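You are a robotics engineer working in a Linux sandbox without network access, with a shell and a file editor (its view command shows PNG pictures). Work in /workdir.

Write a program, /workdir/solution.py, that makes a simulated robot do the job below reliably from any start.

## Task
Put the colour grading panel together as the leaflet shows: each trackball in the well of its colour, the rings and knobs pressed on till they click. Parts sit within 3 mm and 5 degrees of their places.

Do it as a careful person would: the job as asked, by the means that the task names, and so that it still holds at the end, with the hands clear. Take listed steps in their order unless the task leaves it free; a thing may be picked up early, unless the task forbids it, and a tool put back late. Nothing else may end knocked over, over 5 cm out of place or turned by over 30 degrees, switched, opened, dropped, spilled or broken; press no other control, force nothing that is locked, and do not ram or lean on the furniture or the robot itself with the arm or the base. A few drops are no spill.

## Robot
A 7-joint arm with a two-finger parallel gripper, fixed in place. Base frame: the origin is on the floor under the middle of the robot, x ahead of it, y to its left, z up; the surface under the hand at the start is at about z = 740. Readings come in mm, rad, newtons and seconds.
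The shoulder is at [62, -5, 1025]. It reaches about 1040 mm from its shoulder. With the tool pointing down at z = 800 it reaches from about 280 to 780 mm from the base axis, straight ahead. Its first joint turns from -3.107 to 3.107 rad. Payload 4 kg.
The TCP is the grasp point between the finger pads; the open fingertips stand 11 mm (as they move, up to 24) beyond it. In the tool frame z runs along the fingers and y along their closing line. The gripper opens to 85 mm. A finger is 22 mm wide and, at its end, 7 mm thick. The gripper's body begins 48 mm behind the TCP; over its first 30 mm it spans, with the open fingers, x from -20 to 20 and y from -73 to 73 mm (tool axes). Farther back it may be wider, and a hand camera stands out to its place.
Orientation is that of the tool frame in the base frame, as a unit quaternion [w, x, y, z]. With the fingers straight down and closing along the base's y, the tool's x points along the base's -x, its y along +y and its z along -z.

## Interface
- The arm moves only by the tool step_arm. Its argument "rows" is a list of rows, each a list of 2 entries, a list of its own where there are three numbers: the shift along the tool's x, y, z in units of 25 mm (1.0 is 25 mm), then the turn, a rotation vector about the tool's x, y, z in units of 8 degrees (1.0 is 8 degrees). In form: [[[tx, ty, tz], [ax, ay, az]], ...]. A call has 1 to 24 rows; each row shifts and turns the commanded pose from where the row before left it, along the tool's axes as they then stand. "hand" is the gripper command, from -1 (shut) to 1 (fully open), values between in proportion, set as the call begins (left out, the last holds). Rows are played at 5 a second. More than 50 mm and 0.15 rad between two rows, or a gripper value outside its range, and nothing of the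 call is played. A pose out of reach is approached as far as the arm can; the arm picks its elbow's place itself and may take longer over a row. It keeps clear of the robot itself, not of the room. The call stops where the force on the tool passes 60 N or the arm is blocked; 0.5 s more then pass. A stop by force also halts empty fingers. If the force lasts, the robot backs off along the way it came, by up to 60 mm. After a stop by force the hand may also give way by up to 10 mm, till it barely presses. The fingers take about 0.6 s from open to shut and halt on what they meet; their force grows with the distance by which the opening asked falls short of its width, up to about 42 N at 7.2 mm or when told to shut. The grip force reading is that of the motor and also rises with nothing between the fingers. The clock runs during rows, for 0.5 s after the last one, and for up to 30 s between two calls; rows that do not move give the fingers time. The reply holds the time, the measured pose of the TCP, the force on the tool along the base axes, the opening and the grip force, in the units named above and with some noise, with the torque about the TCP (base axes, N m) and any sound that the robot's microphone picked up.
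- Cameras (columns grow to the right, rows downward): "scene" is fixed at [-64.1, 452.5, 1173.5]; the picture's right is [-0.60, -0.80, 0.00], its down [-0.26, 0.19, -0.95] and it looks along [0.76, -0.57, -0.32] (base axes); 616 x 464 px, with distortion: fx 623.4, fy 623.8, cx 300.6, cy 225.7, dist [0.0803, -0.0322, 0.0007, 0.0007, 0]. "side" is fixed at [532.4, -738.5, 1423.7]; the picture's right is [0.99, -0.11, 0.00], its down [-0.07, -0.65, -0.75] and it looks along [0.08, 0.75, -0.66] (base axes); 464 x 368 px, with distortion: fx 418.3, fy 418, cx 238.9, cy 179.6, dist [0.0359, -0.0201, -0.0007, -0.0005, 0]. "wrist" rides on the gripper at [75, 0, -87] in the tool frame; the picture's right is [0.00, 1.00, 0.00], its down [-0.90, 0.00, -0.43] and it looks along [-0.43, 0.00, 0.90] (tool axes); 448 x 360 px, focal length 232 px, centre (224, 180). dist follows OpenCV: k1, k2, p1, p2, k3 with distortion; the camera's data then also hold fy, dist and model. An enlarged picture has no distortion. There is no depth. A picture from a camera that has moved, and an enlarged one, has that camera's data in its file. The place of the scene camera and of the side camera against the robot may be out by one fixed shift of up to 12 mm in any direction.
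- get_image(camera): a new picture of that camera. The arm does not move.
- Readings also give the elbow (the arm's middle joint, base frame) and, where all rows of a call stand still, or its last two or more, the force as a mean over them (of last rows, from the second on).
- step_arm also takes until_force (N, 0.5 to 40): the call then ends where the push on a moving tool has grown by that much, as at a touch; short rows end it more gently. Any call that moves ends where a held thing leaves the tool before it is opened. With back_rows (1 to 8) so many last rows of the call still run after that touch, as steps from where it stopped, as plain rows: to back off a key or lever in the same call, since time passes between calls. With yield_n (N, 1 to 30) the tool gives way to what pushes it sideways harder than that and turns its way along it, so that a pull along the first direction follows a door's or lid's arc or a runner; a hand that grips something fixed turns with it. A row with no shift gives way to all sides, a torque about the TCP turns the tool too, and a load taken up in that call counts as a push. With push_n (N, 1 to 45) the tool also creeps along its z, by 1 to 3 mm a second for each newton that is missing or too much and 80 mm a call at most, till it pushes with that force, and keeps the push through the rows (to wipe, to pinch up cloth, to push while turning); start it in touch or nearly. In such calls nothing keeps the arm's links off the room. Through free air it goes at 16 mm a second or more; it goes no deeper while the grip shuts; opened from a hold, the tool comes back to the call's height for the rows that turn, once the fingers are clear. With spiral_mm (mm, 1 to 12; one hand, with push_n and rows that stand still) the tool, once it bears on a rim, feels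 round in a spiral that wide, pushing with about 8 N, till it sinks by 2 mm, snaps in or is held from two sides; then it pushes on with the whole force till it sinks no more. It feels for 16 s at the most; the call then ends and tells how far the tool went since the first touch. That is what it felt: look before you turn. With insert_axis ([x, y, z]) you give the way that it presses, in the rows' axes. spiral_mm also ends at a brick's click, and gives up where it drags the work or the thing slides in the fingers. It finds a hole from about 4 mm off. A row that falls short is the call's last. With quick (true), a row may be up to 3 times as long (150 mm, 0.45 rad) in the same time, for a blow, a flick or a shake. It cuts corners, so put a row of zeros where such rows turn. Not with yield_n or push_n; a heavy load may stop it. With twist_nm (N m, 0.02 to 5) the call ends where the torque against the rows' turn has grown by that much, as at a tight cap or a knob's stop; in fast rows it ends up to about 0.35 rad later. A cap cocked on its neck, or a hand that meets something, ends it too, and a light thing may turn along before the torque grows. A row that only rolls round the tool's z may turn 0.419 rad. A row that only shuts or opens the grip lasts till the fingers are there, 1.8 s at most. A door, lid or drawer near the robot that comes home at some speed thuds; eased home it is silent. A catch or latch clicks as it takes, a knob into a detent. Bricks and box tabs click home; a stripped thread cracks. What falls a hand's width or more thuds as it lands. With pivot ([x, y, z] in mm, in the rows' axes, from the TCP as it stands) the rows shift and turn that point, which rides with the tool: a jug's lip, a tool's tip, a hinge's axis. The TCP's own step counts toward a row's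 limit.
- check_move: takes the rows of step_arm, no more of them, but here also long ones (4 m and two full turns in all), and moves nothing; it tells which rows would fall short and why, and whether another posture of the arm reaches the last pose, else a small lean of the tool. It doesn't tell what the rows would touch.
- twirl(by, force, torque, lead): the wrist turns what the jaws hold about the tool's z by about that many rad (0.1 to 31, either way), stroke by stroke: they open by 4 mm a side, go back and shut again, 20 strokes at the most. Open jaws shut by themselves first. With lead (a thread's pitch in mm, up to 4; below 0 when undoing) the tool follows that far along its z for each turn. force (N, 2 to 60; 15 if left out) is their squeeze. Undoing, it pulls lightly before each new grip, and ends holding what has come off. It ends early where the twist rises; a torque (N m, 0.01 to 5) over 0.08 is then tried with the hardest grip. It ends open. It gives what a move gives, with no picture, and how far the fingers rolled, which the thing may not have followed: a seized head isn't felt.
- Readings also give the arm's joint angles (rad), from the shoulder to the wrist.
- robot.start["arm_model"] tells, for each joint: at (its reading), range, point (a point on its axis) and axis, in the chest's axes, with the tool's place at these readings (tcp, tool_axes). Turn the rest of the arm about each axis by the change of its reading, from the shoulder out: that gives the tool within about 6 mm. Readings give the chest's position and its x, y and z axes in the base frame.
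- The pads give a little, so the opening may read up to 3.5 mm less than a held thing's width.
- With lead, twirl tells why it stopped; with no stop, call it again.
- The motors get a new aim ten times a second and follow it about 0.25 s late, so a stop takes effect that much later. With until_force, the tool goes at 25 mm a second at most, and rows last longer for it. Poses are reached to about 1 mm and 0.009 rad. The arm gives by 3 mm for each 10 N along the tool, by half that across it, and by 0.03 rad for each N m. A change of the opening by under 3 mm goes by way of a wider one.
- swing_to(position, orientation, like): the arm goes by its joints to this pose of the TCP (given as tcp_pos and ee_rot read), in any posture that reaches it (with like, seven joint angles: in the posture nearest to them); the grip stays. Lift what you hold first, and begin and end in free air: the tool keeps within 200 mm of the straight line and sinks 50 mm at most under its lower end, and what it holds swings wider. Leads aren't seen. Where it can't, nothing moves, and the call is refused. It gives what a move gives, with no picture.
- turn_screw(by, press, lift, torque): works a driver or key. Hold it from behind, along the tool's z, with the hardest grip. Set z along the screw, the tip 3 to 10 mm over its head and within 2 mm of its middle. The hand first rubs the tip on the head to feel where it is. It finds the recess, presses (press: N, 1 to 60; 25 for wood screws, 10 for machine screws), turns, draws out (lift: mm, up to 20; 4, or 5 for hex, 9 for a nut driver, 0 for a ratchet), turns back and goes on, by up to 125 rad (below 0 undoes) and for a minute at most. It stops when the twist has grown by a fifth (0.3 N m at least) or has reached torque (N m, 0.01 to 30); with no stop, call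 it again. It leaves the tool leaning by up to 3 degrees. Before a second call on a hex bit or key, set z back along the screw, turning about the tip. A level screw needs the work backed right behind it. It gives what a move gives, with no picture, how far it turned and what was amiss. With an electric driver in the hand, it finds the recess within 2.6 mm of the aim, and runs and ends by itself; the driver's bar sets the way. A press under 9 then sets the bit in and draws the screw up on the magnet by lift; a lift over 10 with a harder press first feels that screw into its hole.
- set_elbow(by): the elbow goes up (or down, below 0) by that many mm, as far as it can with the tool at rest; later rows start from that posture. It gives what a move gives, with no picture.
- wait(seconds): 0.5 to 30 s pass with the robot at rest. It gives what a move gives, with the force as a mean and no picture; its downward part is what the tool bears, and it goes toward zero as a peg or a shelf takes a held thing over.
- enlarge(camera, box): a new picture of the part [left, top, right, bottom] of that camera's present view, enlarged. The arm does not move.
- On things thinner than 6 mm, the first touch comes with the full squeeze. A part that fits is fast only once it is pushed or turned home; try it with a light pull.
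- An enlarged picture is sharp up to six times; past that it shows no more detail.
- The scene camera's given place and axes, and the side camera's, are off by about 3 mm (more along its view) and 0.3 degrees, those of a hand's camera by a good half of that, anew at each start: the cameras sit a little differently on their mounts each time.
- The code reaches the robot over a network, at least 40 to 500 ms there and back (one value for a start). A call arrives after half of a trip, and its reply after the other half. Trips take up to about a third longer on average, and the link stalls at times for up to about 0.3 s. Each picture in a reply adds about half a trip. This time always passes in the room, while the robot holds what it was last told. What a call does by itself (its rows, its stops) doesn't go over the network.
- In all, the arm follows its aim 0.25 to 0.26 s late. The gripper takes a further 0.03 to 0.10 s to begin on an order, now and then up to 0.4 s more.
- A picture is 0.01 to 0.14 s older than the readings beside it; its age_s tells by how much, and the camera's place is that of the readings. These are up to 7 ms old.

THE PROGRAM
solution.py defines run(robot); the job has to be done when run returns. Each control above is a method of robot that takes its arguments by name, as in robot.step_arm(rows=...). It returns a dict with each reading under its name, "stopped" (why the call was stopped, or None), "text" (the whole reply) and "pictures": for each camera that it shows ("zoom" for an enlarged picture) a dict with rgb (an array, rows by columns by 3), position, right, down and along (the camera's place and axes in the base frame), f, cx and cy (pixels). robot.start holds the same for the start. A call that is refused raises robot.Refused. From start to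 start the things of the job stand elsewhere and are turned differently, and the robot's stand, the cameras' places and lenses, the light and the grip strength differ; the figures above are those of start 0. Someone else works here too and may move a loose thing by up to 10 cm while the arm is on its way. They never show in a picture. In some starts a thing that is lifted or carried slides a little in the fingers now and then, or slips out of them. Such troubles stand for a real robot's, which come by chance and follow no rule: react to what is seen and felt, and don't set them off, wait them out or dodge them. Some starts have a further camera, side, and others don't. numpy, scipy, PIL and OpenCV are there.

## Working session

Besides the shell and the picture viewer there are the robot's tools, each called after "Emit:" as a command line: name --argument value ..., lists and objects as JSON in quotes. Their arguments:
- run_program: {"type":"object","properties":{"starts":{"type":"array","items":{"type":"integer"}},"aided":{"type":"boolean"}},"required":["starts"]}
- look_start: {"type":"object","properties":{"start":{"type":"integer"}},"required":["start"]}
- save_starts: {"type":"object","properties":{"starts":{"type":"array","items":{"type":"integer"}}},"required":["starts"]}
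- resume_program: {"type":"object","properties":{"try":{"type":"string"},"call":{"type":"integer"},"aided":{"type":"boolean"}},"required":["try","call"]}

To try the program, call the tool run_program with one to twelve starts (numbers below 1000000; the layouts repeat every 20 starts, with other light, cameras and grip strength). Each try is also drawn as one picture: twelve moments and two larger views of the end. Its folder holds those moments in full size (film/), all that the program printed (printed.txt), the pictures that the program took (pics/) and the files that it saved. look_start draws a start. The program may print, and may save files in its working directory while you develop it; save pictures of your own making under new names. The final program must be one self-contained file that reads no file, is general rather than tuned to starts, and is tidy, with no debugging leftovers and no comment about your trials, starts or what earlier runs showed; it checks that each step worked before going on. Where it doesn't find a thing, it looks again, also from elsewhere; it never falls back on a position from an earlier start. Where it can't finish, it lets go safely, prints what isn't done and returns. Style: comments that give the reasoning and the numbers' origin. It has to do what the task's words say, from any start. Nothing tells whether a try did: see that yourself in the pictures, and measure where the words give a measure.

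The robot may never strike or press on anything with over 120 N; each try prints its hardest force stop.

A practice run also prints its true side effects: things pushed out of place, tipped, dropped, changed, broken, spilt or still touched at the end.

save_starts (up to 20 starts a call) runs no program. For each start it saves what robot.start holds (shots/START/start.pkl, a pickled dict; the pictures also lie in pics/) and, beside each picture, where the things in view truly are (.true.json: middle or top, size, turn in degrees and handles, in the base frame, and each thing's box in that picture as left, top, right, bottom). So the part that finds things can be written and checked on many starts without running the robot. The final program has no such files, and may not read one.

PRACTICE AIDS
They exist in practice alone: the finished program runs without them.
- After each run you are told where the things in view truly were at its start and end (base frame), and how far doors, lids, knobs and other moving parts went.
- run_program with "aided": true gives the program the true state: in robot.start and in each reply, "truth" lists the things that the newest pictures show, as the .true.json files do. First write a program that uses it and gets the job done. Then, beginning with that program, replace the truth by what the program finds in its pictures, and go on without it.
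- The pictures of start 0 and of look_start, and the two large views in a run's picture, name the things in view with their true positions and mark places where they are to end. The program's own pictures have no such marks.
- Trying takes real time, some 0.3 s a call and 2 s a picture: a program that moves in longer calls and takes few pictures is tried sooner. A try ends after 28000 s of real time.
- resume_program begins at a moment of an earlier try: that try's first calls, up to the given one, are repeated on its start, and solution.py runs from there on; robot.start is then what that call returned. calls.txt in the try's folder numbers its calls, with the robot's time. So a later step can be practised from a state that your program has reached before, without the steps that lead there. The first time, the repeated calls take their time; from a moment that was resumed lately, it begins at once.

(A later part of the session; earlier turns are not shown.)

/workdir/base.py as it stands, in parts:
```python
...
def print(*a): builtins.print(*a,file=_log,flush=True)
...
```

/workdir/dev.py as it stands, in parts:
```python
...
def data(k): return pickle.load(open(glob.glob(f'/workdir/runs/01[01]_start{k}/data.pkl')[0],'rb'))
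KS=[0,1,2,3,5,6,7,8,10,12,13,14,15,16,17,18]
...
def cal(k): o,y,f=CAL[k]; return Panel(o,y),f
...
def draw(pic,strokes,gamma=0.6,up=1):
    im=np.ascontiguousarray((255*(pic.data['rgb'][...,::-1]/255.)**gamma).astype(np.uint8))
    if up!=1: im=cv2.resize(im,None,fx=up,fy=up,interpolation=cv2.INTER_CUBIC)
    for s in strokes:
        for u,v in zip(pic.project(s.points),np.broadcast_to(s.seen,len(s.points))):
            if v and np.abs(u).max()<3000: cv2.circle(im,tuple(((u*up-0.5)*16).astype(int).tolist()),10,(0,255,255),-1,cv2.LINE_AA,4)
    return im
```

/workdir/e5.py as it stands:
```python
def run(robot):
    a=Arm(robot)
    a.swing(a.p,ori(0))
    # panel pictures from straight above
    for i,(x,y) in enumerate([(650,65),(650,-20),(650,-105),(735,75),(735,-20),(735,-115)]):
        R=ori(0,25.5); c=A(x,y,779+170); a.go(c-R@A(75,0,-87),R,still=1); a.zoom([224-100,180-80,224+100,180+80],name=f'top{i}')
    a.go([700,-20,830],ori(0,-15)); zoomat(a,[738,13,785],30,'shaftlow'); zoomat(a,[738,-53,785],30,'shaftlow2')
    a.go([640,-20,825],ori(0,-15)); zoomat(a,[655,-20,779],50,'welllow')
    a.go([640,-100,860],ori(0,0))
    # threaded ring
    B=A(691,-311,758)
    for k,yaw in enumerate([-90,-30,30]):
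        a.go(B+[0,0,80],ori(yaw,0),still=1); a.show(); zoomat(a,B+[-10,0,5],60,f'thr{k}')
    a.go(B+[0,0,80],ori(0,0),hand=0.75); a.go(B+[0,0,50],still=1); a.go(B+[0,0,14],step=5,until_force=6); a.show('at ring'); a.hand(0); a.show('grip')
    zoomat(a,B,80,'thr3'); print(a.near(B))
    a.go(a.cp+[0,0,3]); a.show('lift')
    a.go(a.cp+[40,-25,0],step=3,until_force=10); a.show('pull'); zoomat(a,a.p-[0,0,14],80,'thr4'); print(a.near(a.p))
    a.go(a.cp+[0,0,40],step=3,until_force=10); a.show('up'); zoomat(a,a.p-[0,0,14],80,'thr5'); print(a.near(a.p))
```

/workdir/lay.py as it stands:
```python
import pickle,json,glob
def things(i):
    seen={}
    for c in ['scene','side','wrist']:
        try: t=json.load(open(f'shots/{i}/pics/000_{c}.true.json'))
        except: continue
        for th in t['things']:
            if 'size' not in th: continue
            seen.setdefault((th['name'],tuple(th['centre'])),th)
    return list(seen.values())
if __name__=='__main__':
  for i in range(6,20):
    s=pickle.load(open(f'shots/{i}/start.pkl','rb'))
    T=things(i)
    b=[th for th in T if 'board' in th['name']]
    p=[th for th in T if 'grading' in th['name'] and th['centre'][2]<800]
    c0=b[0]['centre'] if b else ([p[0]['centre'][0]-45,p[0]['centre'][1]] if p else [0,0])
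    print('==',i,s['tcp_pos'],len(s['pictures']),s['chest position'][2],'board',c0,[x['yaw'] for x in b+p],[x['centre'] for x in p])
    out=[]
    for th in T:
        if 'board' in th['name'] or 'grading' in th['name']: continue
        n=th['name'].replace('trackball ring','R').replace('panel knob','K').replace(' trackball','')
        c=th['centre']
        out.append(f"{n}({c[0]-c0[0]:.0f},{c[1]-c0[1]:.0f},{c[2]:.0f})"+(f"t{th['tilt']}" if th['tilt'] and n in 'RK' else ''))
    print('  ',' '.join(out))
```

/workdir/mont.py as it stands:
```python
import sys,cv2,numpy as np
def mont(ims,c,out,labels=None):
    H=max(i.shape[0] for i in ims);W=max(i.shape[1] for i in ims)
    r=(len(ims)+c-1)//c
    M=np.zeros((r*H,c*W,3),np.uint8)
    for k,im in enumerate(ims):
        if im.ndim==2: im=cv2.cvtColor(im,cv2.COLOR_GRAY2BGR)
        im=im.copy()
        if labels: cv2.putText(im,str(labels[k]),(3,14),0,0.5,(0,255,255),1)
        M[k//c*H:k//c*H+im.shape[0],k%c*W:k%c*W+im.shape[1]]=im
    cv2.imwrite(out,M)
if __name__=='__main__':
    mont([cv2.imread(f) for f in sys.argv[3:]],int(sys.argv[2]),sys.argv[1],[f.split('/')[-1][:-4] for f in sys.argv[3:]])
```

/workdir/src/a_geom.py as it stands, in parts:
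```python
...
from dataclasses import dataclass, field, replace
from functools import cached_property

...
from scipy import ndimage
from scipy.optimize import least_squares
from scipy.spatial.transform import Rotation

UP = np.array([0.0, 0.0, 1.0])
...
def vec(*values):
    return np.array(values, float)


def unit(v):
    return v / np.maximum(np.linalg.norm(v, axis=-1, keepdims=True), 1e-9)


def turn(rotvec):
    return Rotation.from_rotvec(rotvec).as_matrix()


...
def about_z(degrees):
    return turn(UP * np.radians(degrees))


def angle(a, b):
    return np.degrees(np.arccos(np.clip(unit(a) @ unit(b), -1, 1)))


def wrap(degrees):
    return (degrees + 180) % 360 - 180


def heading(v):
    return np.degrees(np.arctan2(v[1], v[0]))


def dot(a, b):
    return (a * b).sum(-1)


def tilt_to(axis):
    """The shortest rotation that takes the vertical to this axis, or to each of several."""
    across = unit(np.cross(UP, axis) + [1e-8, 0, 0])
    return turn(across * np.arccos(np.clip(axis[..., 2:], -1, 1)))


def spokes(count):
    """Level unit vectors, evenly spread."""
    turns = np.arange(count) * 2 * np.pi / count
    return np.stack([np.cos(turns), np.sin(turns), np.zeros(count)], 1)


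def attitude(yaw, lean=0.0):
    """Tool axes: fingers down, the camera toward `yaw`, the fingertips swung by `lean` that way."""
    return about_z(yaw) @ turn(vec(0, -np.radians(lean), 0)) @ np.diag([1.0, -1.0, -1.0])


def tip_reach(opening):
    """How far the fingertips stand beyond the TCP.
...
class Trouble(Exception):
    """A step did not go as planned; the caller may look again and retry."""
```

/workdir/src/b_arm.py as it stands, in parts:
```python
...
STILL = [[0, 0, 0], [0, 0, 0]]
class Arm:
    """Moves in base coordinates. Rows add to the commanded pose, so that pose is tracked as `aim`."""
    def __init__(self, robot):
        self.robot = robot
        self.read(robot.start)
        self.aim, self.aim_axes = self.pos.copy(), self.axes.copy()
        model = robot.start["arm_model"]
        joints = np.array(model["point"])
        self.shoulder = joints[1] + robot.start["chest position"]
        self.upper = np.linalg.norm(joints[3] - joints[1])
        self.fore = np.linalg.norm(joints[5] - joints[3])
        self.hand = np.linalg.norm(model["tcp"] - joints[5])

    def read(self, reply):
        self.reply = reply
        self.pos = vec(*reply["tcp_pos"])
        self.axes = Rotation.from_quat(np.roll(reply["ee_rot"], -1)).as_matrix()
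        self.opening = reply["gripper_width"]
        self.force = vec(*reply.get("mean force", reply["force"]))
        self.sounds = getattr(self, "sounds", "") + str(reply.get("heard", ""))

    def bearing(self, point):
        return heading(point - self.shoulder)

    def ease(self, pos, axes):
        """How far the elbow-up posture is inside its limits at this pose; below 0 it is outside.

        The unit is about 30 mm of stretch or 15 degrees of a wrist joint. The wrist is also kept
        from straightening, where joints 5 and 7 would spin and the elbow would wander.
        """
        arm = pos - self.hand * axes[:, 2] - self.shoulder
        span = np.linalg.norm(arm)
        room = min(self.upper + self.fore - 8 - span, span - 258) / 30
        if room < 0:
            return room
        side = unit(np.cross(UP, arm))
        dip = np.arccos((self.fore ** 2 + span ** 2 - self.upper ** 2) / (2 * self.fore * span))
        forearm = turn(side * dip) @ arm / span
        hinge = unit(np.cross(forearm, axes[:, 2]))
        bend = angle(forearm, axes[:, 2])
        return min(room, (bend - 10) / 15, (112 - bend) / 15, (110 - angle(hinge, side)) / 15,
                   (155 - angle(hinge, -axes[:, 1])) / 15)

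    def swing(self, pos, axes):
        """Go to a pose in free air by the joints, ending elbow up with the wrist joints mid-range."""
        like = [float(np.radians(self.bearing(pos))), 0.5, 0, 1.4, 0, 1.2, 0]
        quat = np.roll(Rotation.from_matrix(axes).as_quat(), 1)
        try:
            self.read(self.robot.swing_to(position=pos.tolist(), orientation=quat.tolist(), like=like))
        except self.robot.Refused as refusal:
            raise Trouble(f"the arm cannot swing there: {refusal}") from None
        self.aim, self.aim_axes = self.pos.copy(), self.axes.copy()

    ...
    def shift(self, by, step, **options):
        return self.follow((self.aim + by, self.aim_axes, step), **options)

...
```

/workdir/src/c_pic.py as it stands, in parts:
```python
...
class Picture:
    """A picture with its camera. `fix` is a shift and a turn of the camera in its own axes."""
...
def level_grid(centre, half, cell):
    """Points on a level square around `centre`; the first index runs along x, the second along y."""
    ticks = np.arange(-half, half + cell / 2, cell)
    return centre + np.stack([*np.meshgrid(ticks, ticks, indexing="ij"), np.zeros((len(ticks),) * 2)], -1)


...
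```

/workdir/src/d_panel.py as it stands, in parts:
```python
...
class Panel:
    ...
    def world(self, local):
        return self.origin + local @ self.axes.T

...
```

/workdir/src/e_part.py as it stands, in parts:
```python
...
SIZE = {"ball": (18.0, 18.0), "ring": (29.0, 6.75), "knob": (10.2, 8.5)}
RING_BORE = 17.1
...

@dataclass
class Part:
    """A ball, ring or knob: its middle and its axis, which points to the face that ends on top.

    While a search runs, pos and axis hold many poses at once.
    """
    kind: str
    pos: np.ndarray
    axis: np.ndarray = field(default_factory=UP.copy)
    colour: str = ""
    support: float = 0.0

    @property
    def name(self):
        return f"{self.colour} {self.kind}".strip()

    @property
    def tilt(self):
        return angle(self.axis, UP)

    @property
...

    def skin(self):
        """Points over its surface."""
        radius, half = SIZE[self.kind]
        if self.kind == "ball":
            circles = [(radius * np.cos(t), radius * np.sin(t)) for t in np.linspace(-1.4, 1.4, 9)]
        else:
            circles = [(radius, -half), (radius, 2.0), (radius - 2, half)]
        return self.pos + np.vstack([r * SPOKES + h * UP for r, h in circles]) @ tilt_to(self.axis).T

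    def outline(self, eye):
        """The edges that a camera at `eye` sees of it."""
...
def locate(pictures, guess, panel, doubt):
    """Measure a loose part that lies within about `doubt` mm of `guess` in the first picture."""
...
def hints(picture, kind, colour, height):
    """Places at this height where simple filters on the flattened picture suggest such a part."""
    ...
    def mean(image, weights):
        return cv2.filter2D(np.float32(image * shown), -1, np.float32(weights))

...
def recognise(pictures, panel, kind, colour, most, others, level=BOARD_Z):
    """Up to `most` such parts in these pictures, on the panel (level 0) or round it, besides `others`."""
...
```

View /workdir/v/a.png

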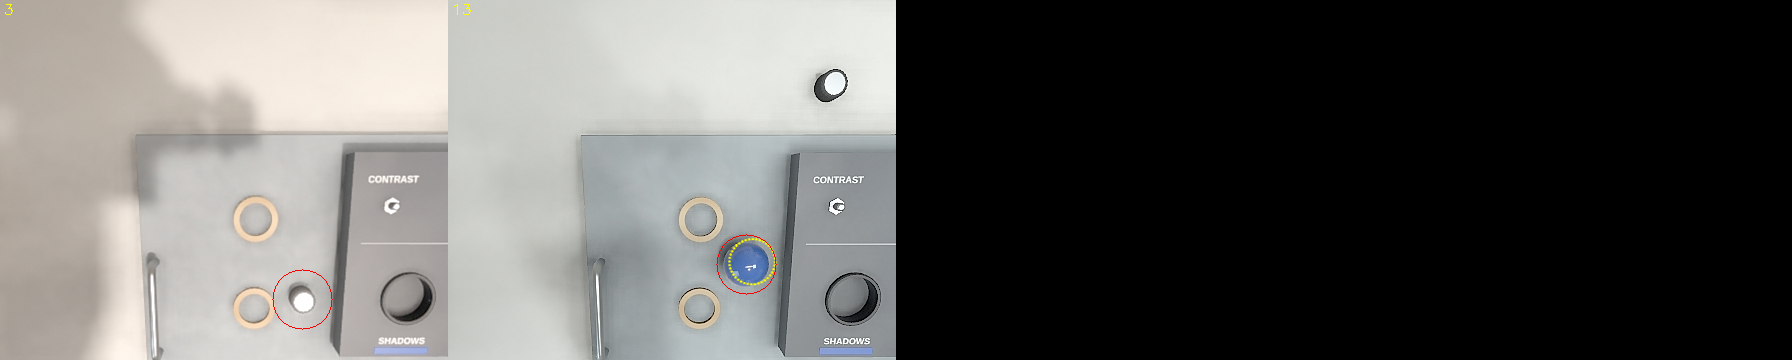

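```bash
cd /workdir && cat > t_dbg2.py <<'E'
import json,numpy as np,glob
from lay import things
for i in range(20):
    T=[]
    for f in glob.glob(f'shots/{i}/pics/000_*.true.json'): T+=json.load(open(f))['things']
    b=[t for t in T if 'board' in t['name']]; p=[t for t in T if t['name']=='grading panel']
    c=np.array(p[0]['centre'][:2]) if p else np.array(b[0]['centre'][:2])+[45,0] if b else None
    if c is None: print(i,'none'); continue
    out={}
    for t in T:
        if any(w in t['name'] for w in('trackball','knob','board')) or t['name']=='grading panel': continue
        out[t['name']]=(np.array(t['centre'][:2])-c).tolist(),t['centre'][2],t.get('size'),t.get('yaw'),t.get('tilt'),t.get('foot_top_z') or t.get('top_z'),((np.array(t['corners'])[:,:2]-c).astype(int).tolist() if 'corners' in t else '')
    print(i,c,out)
E
python t_dbg2.py | sed 's/\.0//g'
```

```text
0 [685. -20.] {}
1 [685.  30.] {}
2 [435. 380.] {}
3 [585. -70.] {'yellow t-shirt': ([150, 580], 774, None, None, None, 861, [[56, 591], [96, 490], [259, 576], [208, 667]])}
4 [685. -20.] {}
5 [585. -70.] {'grading panel leaflet': ([303, -59], 873, [420, 193, 265], -90, 0, [740, 1005], '')}
6 none
7 none
8 none
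9 [585.  30.] {'grading panel leaflet': ([291, -16], 873, [420, 193, 265], -89, 0, [740, 1005], '')}
10 [ 585. -120.] {}
11 [685.  30.] {}
12 none
13 [685.  30.] {}
14 [685. -20.] {}
15 [635. -20.] {'grading panel leaflet': ([282, -68], 873, [420, 193, 265], -87, 0, [740, 1005], '')}
16 [735. -20.] {}
17 [ 635. -170.] {}
18 [ 585. -120.] {}
19 [685. -70.] {}
```

```bash
cd /workdir && python - <<'E'
s=open('src/a_geom.py').read()
s=s.replace('''def angle(a, b):
    return np.degrees(np.arccos(np.clip(unit(a) @ unit(b), -1, 1)))
''','''def dot(a, b):
    return (a * b).sum(-1)


def length(v):
    return np.linalg.norm(v, axis=-1)


def angle(a, b):
    return np.degrees(np.arccos(np.clip(dot(unit(a), unit(b)), -1, 1)))
''').replace('''def dot(a, b):
    return (a * b).sum(-1)


def tilt_to''','def tilt_to').replace("return np.degrees(np.arctan2(v[1], v[0]))","return np.degrees(np.arctan2(v[..., 1], v[..., 0]))")
s=s.replace("return turn(UP * np.radians(degrees))","return turn(np.multiply.outer(np.radians(degrees), UP))")
s=s.replace("from functools import cached_property","from functools import cached_property, lru_cache").replace("from scipy.optimize import least_squares\n","")
open('src/a_geom.py','w').write(s)

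s=open('src/b_arm.py').read()
s=s.replace('''        self.robot = robot
        self.read(robot.start)
        self.aim, self.aim_axes = self.pos.copy(), self.axes.copy()
''','''        self.robot, self.clicks = robot, 0
        self.read(robot.start)
        self.resume()
''')
s=s.replace('''        self.sounds = getattr(self, "sounds", "") + str(reply.get("heard", ""))
''','''        self.clicks += any(word in str(reply.get("heard")) for word in ("snap", "click"))

    def resume(self):
        """After a stop the robot goes on from where it is."""
        self.aim, self.aim_axes = self.pos.copy(), self.axes.copy()
''')
a=s.index("        arm = pos - self.hand"); b=s.index("    def swing(")
s=s[:a]+'''        arm = pos - self.hand * axes[..., 2] - self.shoulder
        span, side = length(arm), unit(np.cross(UP, arm))
        cosine = np.clip((self.fore ** 2 + span ** 2 - self.upper ** 2) / (2 * self.fore * span), -1, 1)[..., None]
        forearm = cosine * unit(arm) + np.sqrt(1 - cosine ** 2) * np.cross(side, unit(arm))
        hinge, bend = np.cross(forearm, axes[..., 2]), angle(forearm, axes[..., 2])
        return np.min([(self.upper + self.fore - 8 - span) / 30, (span - 258) / 30, (bend - 10) / 15, (112 - bend) / 15,
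                       (110 - angle(hinge, side)) / 15, (155 - angle(hinge, -axes[..., 1])) / 15], 0)

'''+s[b:]
s=s.replace('''            raise Trouble(f"the arm cannot swing there: {refusal}") from None
        self.aim, self.aim_axes = self.pos.copy(), self.axes.copy()''','''            raise Trouble(f"the arm cannot swing there: {refusal}") from None
        self.resume()''')
s=s.replace('''                self.aim, self.aim_axes = self.pos.copy(), self.axes.copy()
                return False''','''                self.resume()
                return False''')
s+='''
    def settle(self, goal, point, within):
        """Joint friction leaves the tool up to 2 mm off: nudge it till its `point` is at `goal`."""
        for _ in range(5):
            miss = goal - self.pos - self.axes @ point
            if length(miss * [1, 1, 0.6]) < within or length(self.force) > 5 or not self.shift(0.75 * miss, 3):
                return

    def feel(self, push):
        """Press down and feel round in a spiral till the held part sinks in."""
        self.read(self.robot.step_arm(rows=[STILL] * 3, push_n=push, spiral_mm=4,
                                      insert_axis=(self.aim_axes.T @ -UP).tolist()))
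        self.resume()
'''
open('src/b_arm.py','w').write(s)

s=open('src/e_part.py').read()
s=s.replace('''            circles = [(radius, -half), (radius, 2.0), (radius - 2, half)]
''','''            circles = [(radius, -half), (radius, 2.0), (0.91 * radius, half), (0.7 * radius, 0.85 * half)]
''')
s=s.replace('''    def skin(self):''','''    def carried(self, pos, axes):
        """From the tool's frame into the base frame."""
        return replace(self, pos=pos + axes @ self.pos, axis=axes @ self.axis)

    def gap(self, points):
        """The distance of points from its surface, taking it as a solid ball or drum."""
        radius, half = SIZE[self.kind]
        if self.kind == "ball":
            return length(points - self.pos) - radius
        height = (points - self.pos) @ self.axis
        return corner(length(points - self.pos - height[..., None] * self.axis) - radius, np.abs(height) - half)

    def skin(self):''')
s=s.replace('''    colour: str = ""
    support: float = 0.0
''','''    colour: str = ""
    support: float = 0.0
    failures: int = 0
''').replace("@dataclass\nclass Part:","@dataclass(eq=False)\nclass Part:")
open('src/e_part.py','w').write(s)
s=open('src/a_geom.py').read()
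s=s.replace('''def spokes(count):''','''def frame(z, y):
    """Axes with this z, and their y as near to this one as can be."""
    x = unit(np.cross(y, z))
    return np.stack([x, np.cross(z, x), z], 1)


def corner(a, b):
    """The distance from a solid's edge, given the distances from the two faces that meet there."""
    return np.hypot(np.maximum(a, 0), np.maximum(b, 0)) + np.minimum(np.maximum(a, b), 0)


def spokes(count):''')
open('src/a_geom.py','w').write(s)
E
cat > src/f_plan.py <<'E'


# ---------------------------------------------------------------- room for the hand

# The board's fittings in the panel's frame: two handles of 7 mm rod, and three low wooden ball rests.
HANDLE_Y, HANDLE_HALF, HANDLE_Z, ROD = 288.0, 40.0, -2.3, 3.5
RESTS = [vec(x, 205, BOARD_Z) for x in (-120, -45, 30)]
# The leaflet stands behind the board and leans back. Its foot is not measured, so the hand keeps out
# of the wedge that begins a little behind the board as far as the job allows.
LEAFLET_X, LEAFLET_LEAN = 120.0, 0.45
# Seated balls, 23 mm over the panel, are the tallest things to pass.
OVERHEAD = 33.0


def finger_boxes(opening):
    """Pad tip, pad and linkage of both fingers: opposite corners in the tool's frame, and a grid pitch."""
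    gap, tip = opening / 2, tip_reach(opening)
    return [(vec(-wide, side * gap, back), vec(wide, side * (gap + thick), front), pitch) for side in (-1, 1)
            for wide, thick, back, front, pitch in ((11, 7, tip - 10, tip, 3.7), (11, 13, tip - 37, tip - 10, 7),
                                                    (19, 30, -48, tip - 37, 13))]


@lru_cache(None)
def hand_points(opening):
    """Points over the fingers, the gripper's body, the wrist behind it and the camera."""
    boxes = finger_boxes(opening) + [(vec(-20, -73, -78), vec(20, 73, -48), 20),
                                     (vec(-42, -45, -260), vec(42, 45, -78), 30),
                                     (vec(55, -46, -110), vec(95, 46, -72), 20)]
    return np.array([point for low, high, pitch in boxes for point in itertools.product(
        *(np.linspace(a, b, 1 + int(np.ceil(abs(b - a) / pitch))) for a, b in zip(low, high)))])


class Room:
    """The panel, the board and the parts on them, as things to keep clear of."""

    def __init__(self, panel, parts):
        self.panel, self.parts = panel, parts

    def handle_gap(self, points):
        x, y, z = np.moveaxis(self.panel.local(points), -1, 0)
        along, across, over = np.abs(x - BOARD_MIDDLE[0]) - HANDLE_HALF, np.abs(y) - HANDLE_Y, z - HANDLE_Z
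        return np.hypot(corner(along, over), across) - ROD

    def gap(self, points):
        """Each point's distance from the nearest thing. Height counts double, as it is known better."""
        local = self.panel.local(points)
        gaps = np.full(points.shape[:-1], 30.0)
        low = local[..., 2] < OVERHEAD
        near, xy, z = points[low], local[low][:, :2], local[low][:, 2]

        def nearest(places):
            return np.min([length(xy - place[:2]) for place in places], 0)

        stumps = [(corner(*(np.abs(xy - BOARD_MIDDLE) - BOARD).T), BOARD_Z), (corner(*(np.abs(xy) - PANEL).T), 0),
                  (nearest(WELLS) - 21.5, COLLAR_TOP), (nearest(SHAFTS) - 7, 3), (nearest(SHAFTS) - 3, SHAFT_TOP),
                  (np.abs(nearest(RESTS) - 15.5) - 2.3, BOARD_Z + 4)]
        gaps[low] = np.min([2 * (z - TABLE_Z), self.handle_gap(near), *(part.gap(near) for part in self.parts),
                            *(corner(out, 2 * (z - top)) for out, top in stumps)], 0)
        return gaps

    def in_leaflet(self, points):
        x, _, z = np.moveaxis(self.panel.local(points), -1, 0)
        return np.maximum(x - LEAFLET_X - LEAFLET_LEAN * (z - TABLE_Z), 0)

    def threaded(self, part):
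        """Whether a handle's post goes through this ring. The handles are closed, so it cannot come off."""
        feet = self.panel.world(np.array([[BOARD_MIDDLE[0] + x * HANDLE_HALF, y * HANDLE_Y, 0]
                                          for x, y in itertools.product((-1, 1), repeat=2)]))
        return part.kind == "ring" and length((feet - part.pos)[:, :2]).min() < RING_BORE

    def way_out(self, part):
        """The level slide that takes a part from under a handle, so that it can be lifted."""
        skin, heights = part.skin(), np.outer(np.arange(0, 40, 3), UP)[:, None]
        if self.handle_gap(skin + heights).min() > 2.5:
            return np.zeros(3)

        def cost(slide):
            scrape = self.gap(skin + 0.5 * UP + np.outer(np.linspace(0.1, 1, 8), slide)[:, None]).min(1)
            lift = self.handle_gap(skin + slide + heights).min()
            return 0.05 * length(slide) + 2 * max(5 - lift, 0) + np.maximum(1 - scrape, 0).sum()

        return min((reach * way for reach in range(6, 60, 5) for way in spokes(16) @ self.panel.axes.T), key=cost)

    def free_spots(self, near):
        """Places on the board with room to set a part down and grip it anew, the best first."""
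        spots = self.panel.world(level_grid(vec(*BOARD_MIDDLE, BOARD_Z), 270, 18).reshape(-1, 3))
        spots = spots[(np.abs(self.panel.local(spots)[:, :2] - BOARD_MIDDLE) < BOARD - 38).all(1)]
        around = np.vstack([radius * spokes(24) for radius in (0, 12, 24, 36, 48, 60)]) + 3 * UP
        blocked = self.gap(spots[:, None] + around) < 3
        score = np.where(blocked, length(around), 70).min(1) - 0.04 * length(spots - near)
        chosen = []
        for spot in spots[np.argsort(-score)][:40]:
            if all(length(spot - other) > 70 for other in chosen):
                chosen.append(spot)
        return chosen[:3]


# ---------------------------------------------------------------- grips

# `held` is the part in the tool's frame; `slack` is the room left at each side of it when open.
Grip = namedtuple("Grip", "cost held slack")
Stance = namedtuple("Stance", "cost pos axes")
IMPOSSIBLE = Stance(np.inf, None, None)


def grips(kind, leans):
    """Ways to hold a part across its diameter, the surest first."""
    radius = SIZE[kind][0]
    # The pads meet a drum along a line: the knurled band of a ring, the whole wall of a knob.
    wall, wanted = {"ball": ((0, 0), 0), "ring": ((-6.2, 2.3), 6), "knob": ((-8.5, 7.3), 12)}[kind]
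    depths = {"ball": (8.5, 6), "ring": (3.75, 2.5, 1.25, 0), "knob": (7, 5, 3.5, 2, 0.5)}[kind]
    found = []
    for lean, aside, depth, slack in itertools.product(leans, (0, -4, 4, -7, 7), depths, (7, 4)):
        held = Part(kind, vec(aside, 0, tip_reach(2 * radius) - depth), attitude(0, lean).T @ UP)
        line = held.pos + np.outer(np.linspace(*wall, 30), held.axis)
        covered = np.ptp(wall) * np.mean((np.abs(line[:, 0]) < 10) & (line[:, 2] < tip_reach(2 * radius)))
        if covered >= 0.5 * wanted and not (kind == "ball" and abs(aside) > 4):
            weak = 3 * max(1 - covered / wanted, 0) if wanted else 0.3 * (8.5 - depth)
            found.append(Grip(weak + 0.02 * min(abs(lean), 40) + 0.05 * abs(aside) + 0.2 * (7 - slack), held, slack))
    return sorted(found, key=lambda grip: grip.cost)


def stance(arm, room, grip, goal, slide=np.zeros(3), budget=np.inf):
    """The best tool pose that has the held part at `goal`. Parts are round, so any spin will do."""
    level = np.cross(UP, goal.axis) if 1 < goal.tilt < 179 else room.panel.axes[:, 1]
    axes = frame(goal.axis, level) @ about_z(np.arange(0, 360, 10)) @ frame(grip.held.axis, vec(0, 1, 0)).T
    pos = goal.pos - axes @ grip.held.pos
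    over = pos + slide + UP * max(room.panel.origin[2] + OVERHEAD + goal.depth - goal.pos[2], 0)
    ease = np.minimum(arm.ease(pos, axes), arm.ease(over, axes))
    swivel = np.abs(wrap(heading(np.cross(UP, axes[..., 1])) - arm.bearing(goal.pos)))
    cost = np.where(ease > 0.05, 2.5 * np.maximum(0.7 - ease, 0) + 0.004 * swivel, np.inf)

    width = 2 * SIZE[goal.kind][0]
    shut, opened = hand_points(width), hand_points(width + 2 * grip.slack)
    paths = [(shut, np.zeros(3))] + [(opened, height * UP) for height in (0, 6, 13, 22)]
    if slide.any():
        paths += [(shut, share * slide + height * UP) for share, height in ((0.3, 0), (0.6, 0), (1, 0), (1, 9), (1, 20))]
    gap = np.full(len(pos), np.inf)
    for points, offset in paths:
        live = np.flatnonzero(cost + crowding(gap) < budget)
        if not live.size:
            return IMPOSSIBLE
        hand = pos[live, None] + offset + points @ np.swapaxes(axes[live], 1, 2)
        gap[live] = np.minimum(gap[live], room.gap(hand).min(1))
        if points is shut and not offset.any():
            cost[live] += 0.05 * room.in_leaflet(hand).max(1)
    cost = cost + crowding(gap)
    best = np.argmin(cost)
    return Stance(cost[best], pos[best], axes[best]) if cost[best] < budget else IMPOSSIBLE


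def crowding(gap):
    """The cost of little room. The tool's place is good to about 1.5 mm; 6 mm is ample."""
    return np.where(gap > 1, 0.25 * np.maximum(6 - gap, 0) ** 2, np.inf)


Plan = namedtuple("Plan", "cost grip pick slide goal")


def plan_move(arm, room, part, goals, leans):
    """The cheapest grip that serves both to pick the part up and to put it at one of the goals."""
    slide = room.way_out(part)
    best = Plan(25.0, None, None, None, None)
    for grip in grips(part.kind, leans):
        if grip.cost >= best.cost:
            break
        pick = stance(arm, room, grip, part, slide, best.cost - grip.cost)
        for extra, goal in goals if np.isfinite(pick.cost) else []:
            so_far = grip.cost + pick.cost + extra
            cost = so_far + stance(arm, room, grip._replace(slack=4), goal, budget=best.cost - so_far).cost
            if cost < best.cost:
                best = Plan(cost, grip, pick, slide, goal)
    return best


def plan_for(arm, room, part, place):
    """Take the part straight to its place if that is sound; else to a spot where it lies better."""
    gentle = (0, 10, -10, 20, -20, 30, 40)
    direct = plan_move(arm, room, part, [(0, place)], gentle[:6]) if part.tilt < 50 else None
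    if direct and direct.cost < 5:
        return direct

    def at(spot, axis):
        goal = replace(part, axis=axis)
        return replace(goal, pos=spot + goal.depth * UP)

    spots = room.free_spots(part.pos)
    outward = [unit((spot - arm.shoulder) * [1, 1, 0]) for spot in spots]
    if part.tilt < 50:
        staged = plan_move(arm, room, part, [(0.2 * i, at(spot, UP)) for i, spot in enumerate(spots)], gentle)
        return direct if direct.cost < staged.cost + 3 and direct.grip else staged
    # A knob let go within 50 degrees of upright falls onto its base; 20 degrees leaves a wide margin.
    steep = (45, -45, 55, -55, 65, -65, 80)
    upright = [(0.2 * i + 0.03 * abs(tilt), at(spot, unit(UP + np.tan(np.radians(tilt)) * way)))
               for i, (spot, way) in enumerate(zip(spots, outward)) for tilt in (0, 20, -20)]
    righted = plan_move(arm, room, part, upright, steep)
    if righted.cost < 10:
        return righted
    # Laid down with its cap away from the robot, a knob is easy to stand up at the next go.
    laid = plan_move(arm, room, part, [(0, at(spot, way)) for spot, way in zip(spots, outward)],
                     (90, -90, 110, -110, 135, -135, 160, -160))
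    return min(righted, laid, key=lambda plan: plan.cost)
E
cat > t_plan.py <<'E'
from dev import *
from multiprocessing import Pool
cv2.setNumThreads(1)
class Rb: pass
def go(k):
    D=data(k); panel,fix=cal(k); rb=Rb(); rb.start=D['start']; arm=Arm(rb)
    pics=[Picture(s['pic'],fix) for s in D['shots'][:9]]
    if os.path.exists(f'v/parts{k}.pkl'): loose=[Part(**d) for d in pickle.load(open(f'v/parts{k}.pkl','rb'))]
    else:
        loose=[]
        for s in D['shots'][9:]:
            kind='ring' if 'ring' in s['tag'] else 'knob' if 'knob' in s['tag'] else 'ball'; col=s['tag'].split()[0] if kind=='ball' else ''
            p=Picture(s['pic'],fix); F=recognise([p],panel,kind,col,1,loose)
            if F: loose+=F
            else: print(k,'not found',kind)
        pickle.dump([p.__dict__ for p in loose],open(f'v/parts{k}.pkl','wb'))
    places=[Part('ball',panel.world(w+13.5*UP),colour=c) for w,c in zip(WELLS,['blue','green','red'])]+[Part('ring',panel.world(w+7*UP)) for w in WELLS]+[Part('knob',panel.world(w+11.5*UP)) for w in SHAFTS]
    done=[]; out=f'== {k}\n'
    for place in places:
        c=[p for p in loose if p.name==place.name]
        if not c: continue
        part=min(c,key=lambda p:length(p.pos-place.pos)); loose.remove(part)
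        room=Room(panel,loose+[d for d in done if length((d.pos-place.pos)[:2])>5])
        if room.threaded(part): out+='   threaded\n'; continue
        for it in range(3):
            t=time.time(); pl=plan_for(arm,room,part,place); t=time.time()-t
            if pl.grip is None: out+=f'   {part.name} {panel.local(part.pos).round()} NONE\n'; break
            h=pl.grip.held
            if pl.cost>1.5 or t>2 or pl.slide.any(): out+=f"   {part.name} {panel.local(part.pos).round()} t{part.tilt:.0f} cost {pl.cost:.1f}/{pl.pick.cost:.1f} lean {np.degrees(np.arctan2(h.axis[0],-h.axis[2])):.0f} x{h.pos[0]:.0f} d{tip_reach(2*SIZE[h.kind][0])-h.pos[2]:.1f} s{pl.grip.slack} yaw {heading(np.cross(UP,pl.pick.axes[:,1])):.0f} slide {pl.slide[:2].round()} {'' if pl.goal is place else ('STAGE',panel.local(pl.goal.pos)[:2].round().tolist(),int(pl.goal.tilt))} {t:.1f}s\n"
            if pl.goal is place: break
            part=pl.goal if pl.goal.tilt>40 else replace(pl.goal,axis=UP,pos=vec(*pl.goal.pos[:2],panel.origin[2]-28+SIZE[part.kind][1]))
        done.append(replace(place,pos=place.pos-8.5*UP*(place.kind=='ball')))
    print(out,end='',flush=True)
Pool(2).map(go,[int(a) for a in sys.argv[1:]] or KS,1)
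E
OMP_NUM_THREADS=1 python t_plan.py
```

```text
== 1
   red ball [ 32. 262. -10.] t0 cost 2.5/0.0 lean 10 x-4 d6.0 s7 yaw 20 slide [0. 0.]  2.8s
== 0
   threaded
   knob [-204.  132.  -30.] t93 cost 1.6/0.8 lean 90 x0 d2.0 s7 yaw 179 slide [0. 0.] ('STAGE', [-135.0, -162.0], 90) 7.3s
   knob [-135. -162.  -18.] t90 cost 2.3/0.0 lean 80 x-7 d0.5 s7 yaw -20 slide [0. 0.] ('STAGE', [-135.0, -234.0], 0) 4.4s
2 not found knob
== 2
   red ball [133.  53. -21.] t0 cost 2.3/1.5 lean 0 x0 d6.0 s7 yaw -180 slide [0. 0.]  2.2s
   ring [-168. -303.  -24.] t18 cost 1.8/0.4 lean -20 x7 d2.5 s7 yaw 11 slide [0. 0.]  0.8s
== 5
   red ball [-75. 267. -10.] t0 cost 1.0/0.3 lean 0 x0 d6.0 s7 yaw 90 slide [-0. -6.]  2.1s
   ring [ -51. -307.  -23.] t20 cost 0.8/0.4 lean 0 x-7 d3.8 s7 yaw -87 slide [  8. -19.]  0.9s
3 not found knob
== 3
   ring [ -44. -303.  -20.] t20 cost 0.9/0.2 lean 10 x-7 d3.8 s7 yaw -88 slide [  0. -51.]  0.9s
== 6
   threaded
   knob [  -8. -319.  -22.] t91 cost 2.1/0.4 lean 55 x-7 d3.5 s7 yaw -92 slide [0. 0.] ('STAGE', [-9.0, -234.0], 0) 6.1s
== 7
   red ball [128. -92. -21.] t0 cost 4.2/1.8 lean 10 x-4 d6.0 s7 yaw 0 slide [0. 0.]  2.4s
   ring [ -55. -257.  -21.] t0 cost 0.2/0.2 lean 0 x0 d3.8 s7 yaw -80 slide [ 4. 10.]  0.6s
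== 8
   threaded
   ring [  45. -308.  -23.] t19 cost 1.5/0.1 lean 20 x-7 d2.5 s7 yaw -47 slide [0. 0.]  1.0s
== 10
   blue ball [127.  33. -21.] t0 cost 2.6/1.8 lean 0 x0 d6.0 s7 yaw -150 slide [0. 0.]  2.4s
   knob [132.  86. -31.] t0 cost 2.1/0.9 lean 20 x0 d2.0 s7 yaw 0 slide [0. 0.]  4.3s
   knob [-206.  172.  -28.] t90 cost 5.4/1.7 lean 80 x-7 d0.5 s7 yaw 180 slide [0. 0.] ('STAGE', [-135.0, 54.0], 0) 7.3s
== 12
   red ball [-24. 266. -10.] t0 cost 1.1/0.3 lean 0 x0 d6.0 s7 yaw 90 slide [ 0. -6.]  1.9s
   ring [ 112. -208.  -25.] t16 cost 4.1/2.0 lean 40 x-7 d2.5 s7 yaw -19 slide [0. 0.] ('STAGE', [45.0, -198.0], 0) 0.9s
   ring [  35. -296.  -21.] t0 cost 1.7/0.2 lean 30 x-7 d2.5 s7 yaw -30 slide [0. 0.]  0.5s
   knob [ 31. 203. -20.] t0 cost 1.5/0.1 lean 10 x-4 d0.5 s7 yaw 10 slide [0. 0.]  3.2s
== 14
   green ball [ 28. 300. -10.] t0 cost 2.3/1.3 lean 0 x4 d6.0 s7 yaw 20 slide [0. 0.]  2.6s
   ring [ 106. -244.  -25.] t15 cost 2.4/0.9 lean 30 x-7 d2.5 s7 yaw -0 slide [0. 0.]  0.5s
   threaded
== 13
   knob [130. 107. -31.] t0 cost 1.9/0.9 lean 20 x0 d2.0 s7 yaw 0 slide [0. 0.]  1.5s
   knob [-209.   61.  -29.] t93 cost 6.9/2.0 lean 80 x-7 d0.5 s7 yaw 173 slide [0. 0.] ('STAGE', [-63.0, -198.0], 19) 6.3s
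== 16
   blue ball [ -4. 266. -10.] t0 cost 2.6/1.8 lean 0 x0 d6.0 s7 yaw 90 slide [-2. -6.]  3.8s
   ring [ -36. -271.  -21.] t0 cost 0.5/0.3 lean 0 x4 d3.8 s7 yaw -90 slide [-0. 21.]  0.7s
   ring [ 109. -250.  -26.] t13 cost 2.2/0.1 lean 40 x-7 d2.5 s7 yaw -3 slide [0. 0.] ('STAGE', [45.0, -234.0], 0) 0.9s
   knob [-212.  146.  -30.] t0 cost 1.1/0.1 lean 10 x4 d2.0 s7 yaw 40 slide [0. 0.]  2.4s
== 15
   red ball [-68. 265. -10.] t0 cost 1.0/0.3 lean 0 x0 d6.0 s7 yaw 80 slide [-4. -4.]  2.1s
   knob [-206.   84.  -29.] t90 cost 4.2/1.0 lean 80 x-7 d0.5 s7 yaw 176 slide [0. 0.] ('STAGE', [-135.0, 18.0], 0) 6.7s
== 18
   red ball [124. 134. -21.] t0 cost 3.0/2.2 lean 0 x0 d6.0 s7 yaw 140 slide [0. 0.]  2.7s
   ring [  27. -298.  -21.] t0 cost 0.2/0.1 lean 0 x0 d3.8 s7 yaw -30 slide [6. 0.]  0.6s
   knob [ 144. -144.  -31.] t0 cost 2.7/1.6 lean 20 x0 d2.0 s7 yaw 0 slide [0. 0.]  2.9s
== 17
   ring [ 110. -214.  -23.] t14 cost 2.6/1.1 lean 30 x-7 d2.5 s7 yaw -23 slide [0. 0.]  0.6s
   knob [120. 161. -31.] t0 cost 1.4/0.3 lean 20 x0 d2.0 s7 yaw -0 slide [0. 0.]  2.1s
   knob [-205.   58.  -29.] t90 cost 3.1/0.6 lean 80 x-7 d0.5 s7 yaw -174 slide [0. 0.] ('STAGE', [-135.0, -234.0], 0) 6.4s
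```

```bash
cd /workdir && python - <<'E'
s=open('src/f_plan.py').read()
a=s.index("def grips("); b=s.index("def stance(")
s=s[:a]+'''def grips(kind, leans):
    """Ways to hold a part across its diameter, the surest first."""
    tip = tip_reach(2 * SIZE[kind][0])
    # The pads meet a drum along a line: the knurled band of a ring, the whole wall of a knob.
    # How much of that line lies well inside the pads tells how sure the grip is.
    wall, wanted = {"ball": ((0, 0), 0), "ring": ((-6.2, 2.3), 4.3), "knob": ((-8.5, 7.3), 10.5)}[kind]
    depths = {"ball": (8.5, 6), "ring": (3.75, 2.5, 1.25, 0), "knob": (7, 5, 3.5, 2, 0.5)}[kind]
    found = []
    for lean, aside, depth, slack in itertools.product(leans, (0, -3, 3, -6, 6), depths, (7, 4)):
        held = Part(kind, vec(aside, 0, tip - depth), attitude(0, lean).T @ UP)
        line = held.pos + np.outer(np.linspace(*wall, 30), held.axis)
        inside = np.minimum(11 - np.abs(line[:, 0]), tip - line[:, 2])
        if kind == "ball":
            hold = inside.min() / max(depths)
        else:
            hold = min(np.ptp(wall) * np.clip((inside - 0.5) / 2.5, 0, 1).mean() / wanted, 1)
        if hold > 0.45:
            found.append(Grip(4 * (1 - hold) + 0.02 * min(abs(lean), 40) + 0.05 * abs(aside) + 0.2 * (7 - slack),
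                              held, slack))
    return sorted(found, key=lambda grip: grip.cost)


'''+s[b:]
s=s.replace("2.5 * np.maximum(0.7 - ease, 0) + 0.004 * swivel, np.inf)","2.5 * np.maximum(0.7 - ease, 0) + 0.004 * swivel + 0.08 * np.maximum(swivel - 110, 0), np.inf)")
s=s.replace('''            scrape = self.gap(skin + 0.5 * UP + np.outer(np.linspace(0.1, 1, 8), slide)[:, None]).min(1)
            lift = self.handle_gap(skin + slide + heights).min()
            return 0.05 * length(slide) + 2 * max(5 - lift, 0) + np.maximum(1 - scrape, 0).sum()
''','''            scrape = self.gap(skin + UP + np.outer(np.arange(3, length(slide) + 1, 3), unit(slide))[:, None]).min()
            lift = self.handle_gap(skin + slide + heights).min()
            return 0.05 * length(slide) + 2 * max(5 - lift, 0) + 2 * max(2 - scrape, 0)
''').replace("range(6, 60, 5)","range(6, 60, 3)").replace("spokes(16) @","spokes(12) @")
open('src/f_plan.py','w').write(s)
E
cat > t_dbg.py <<'E'
from dev import *
ims=[]
for k in (2,3):
    D=data(k); panel,fix=cal(k)
    for s in D['shots'][9:]:
        if 'knob' not in s['tag']: continue
        p=Picture(s['pic'],fix); F=recognise([p],panel,'knob','',1,[])
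        if not F:
            H=hints(p,'knob','',panel.origin[2]-18); print(k,panel.local(s['P']),[(panel.local(h.pos),h.support) for h in H])
            q=locate([p],Part('knob',s['P']),panel,3); print(q.support); ims.append(draw(p,q.outline(p.eye)))
mont(ims,4,'v/a.png')
E
python t_dbg.py
```

```text
2 [ 86.89 167.88 -18.82] [(array([ 94.74, 182.16, -18.  ]), np.float32(0.659645)), (array([ 85.74, 168.16, -18.  ]), np.float32(0.6196141)), (array([ 78.74, 133.16, -18.  ]), np.float32(0.60155225))]
0.8728355622973664
3 [  12.2  -320.58  -29.11] [(array([  19.91, -323.21,  -18.  ]), np.float32(0.89971256)), (array([  -2.08, -300.19,  -18.  ]), np.float32(0.59876436)), (array([ -10.08, -313.19,  -18.  ]), np.float32(0.5872623))]
0.6808959661674167
```

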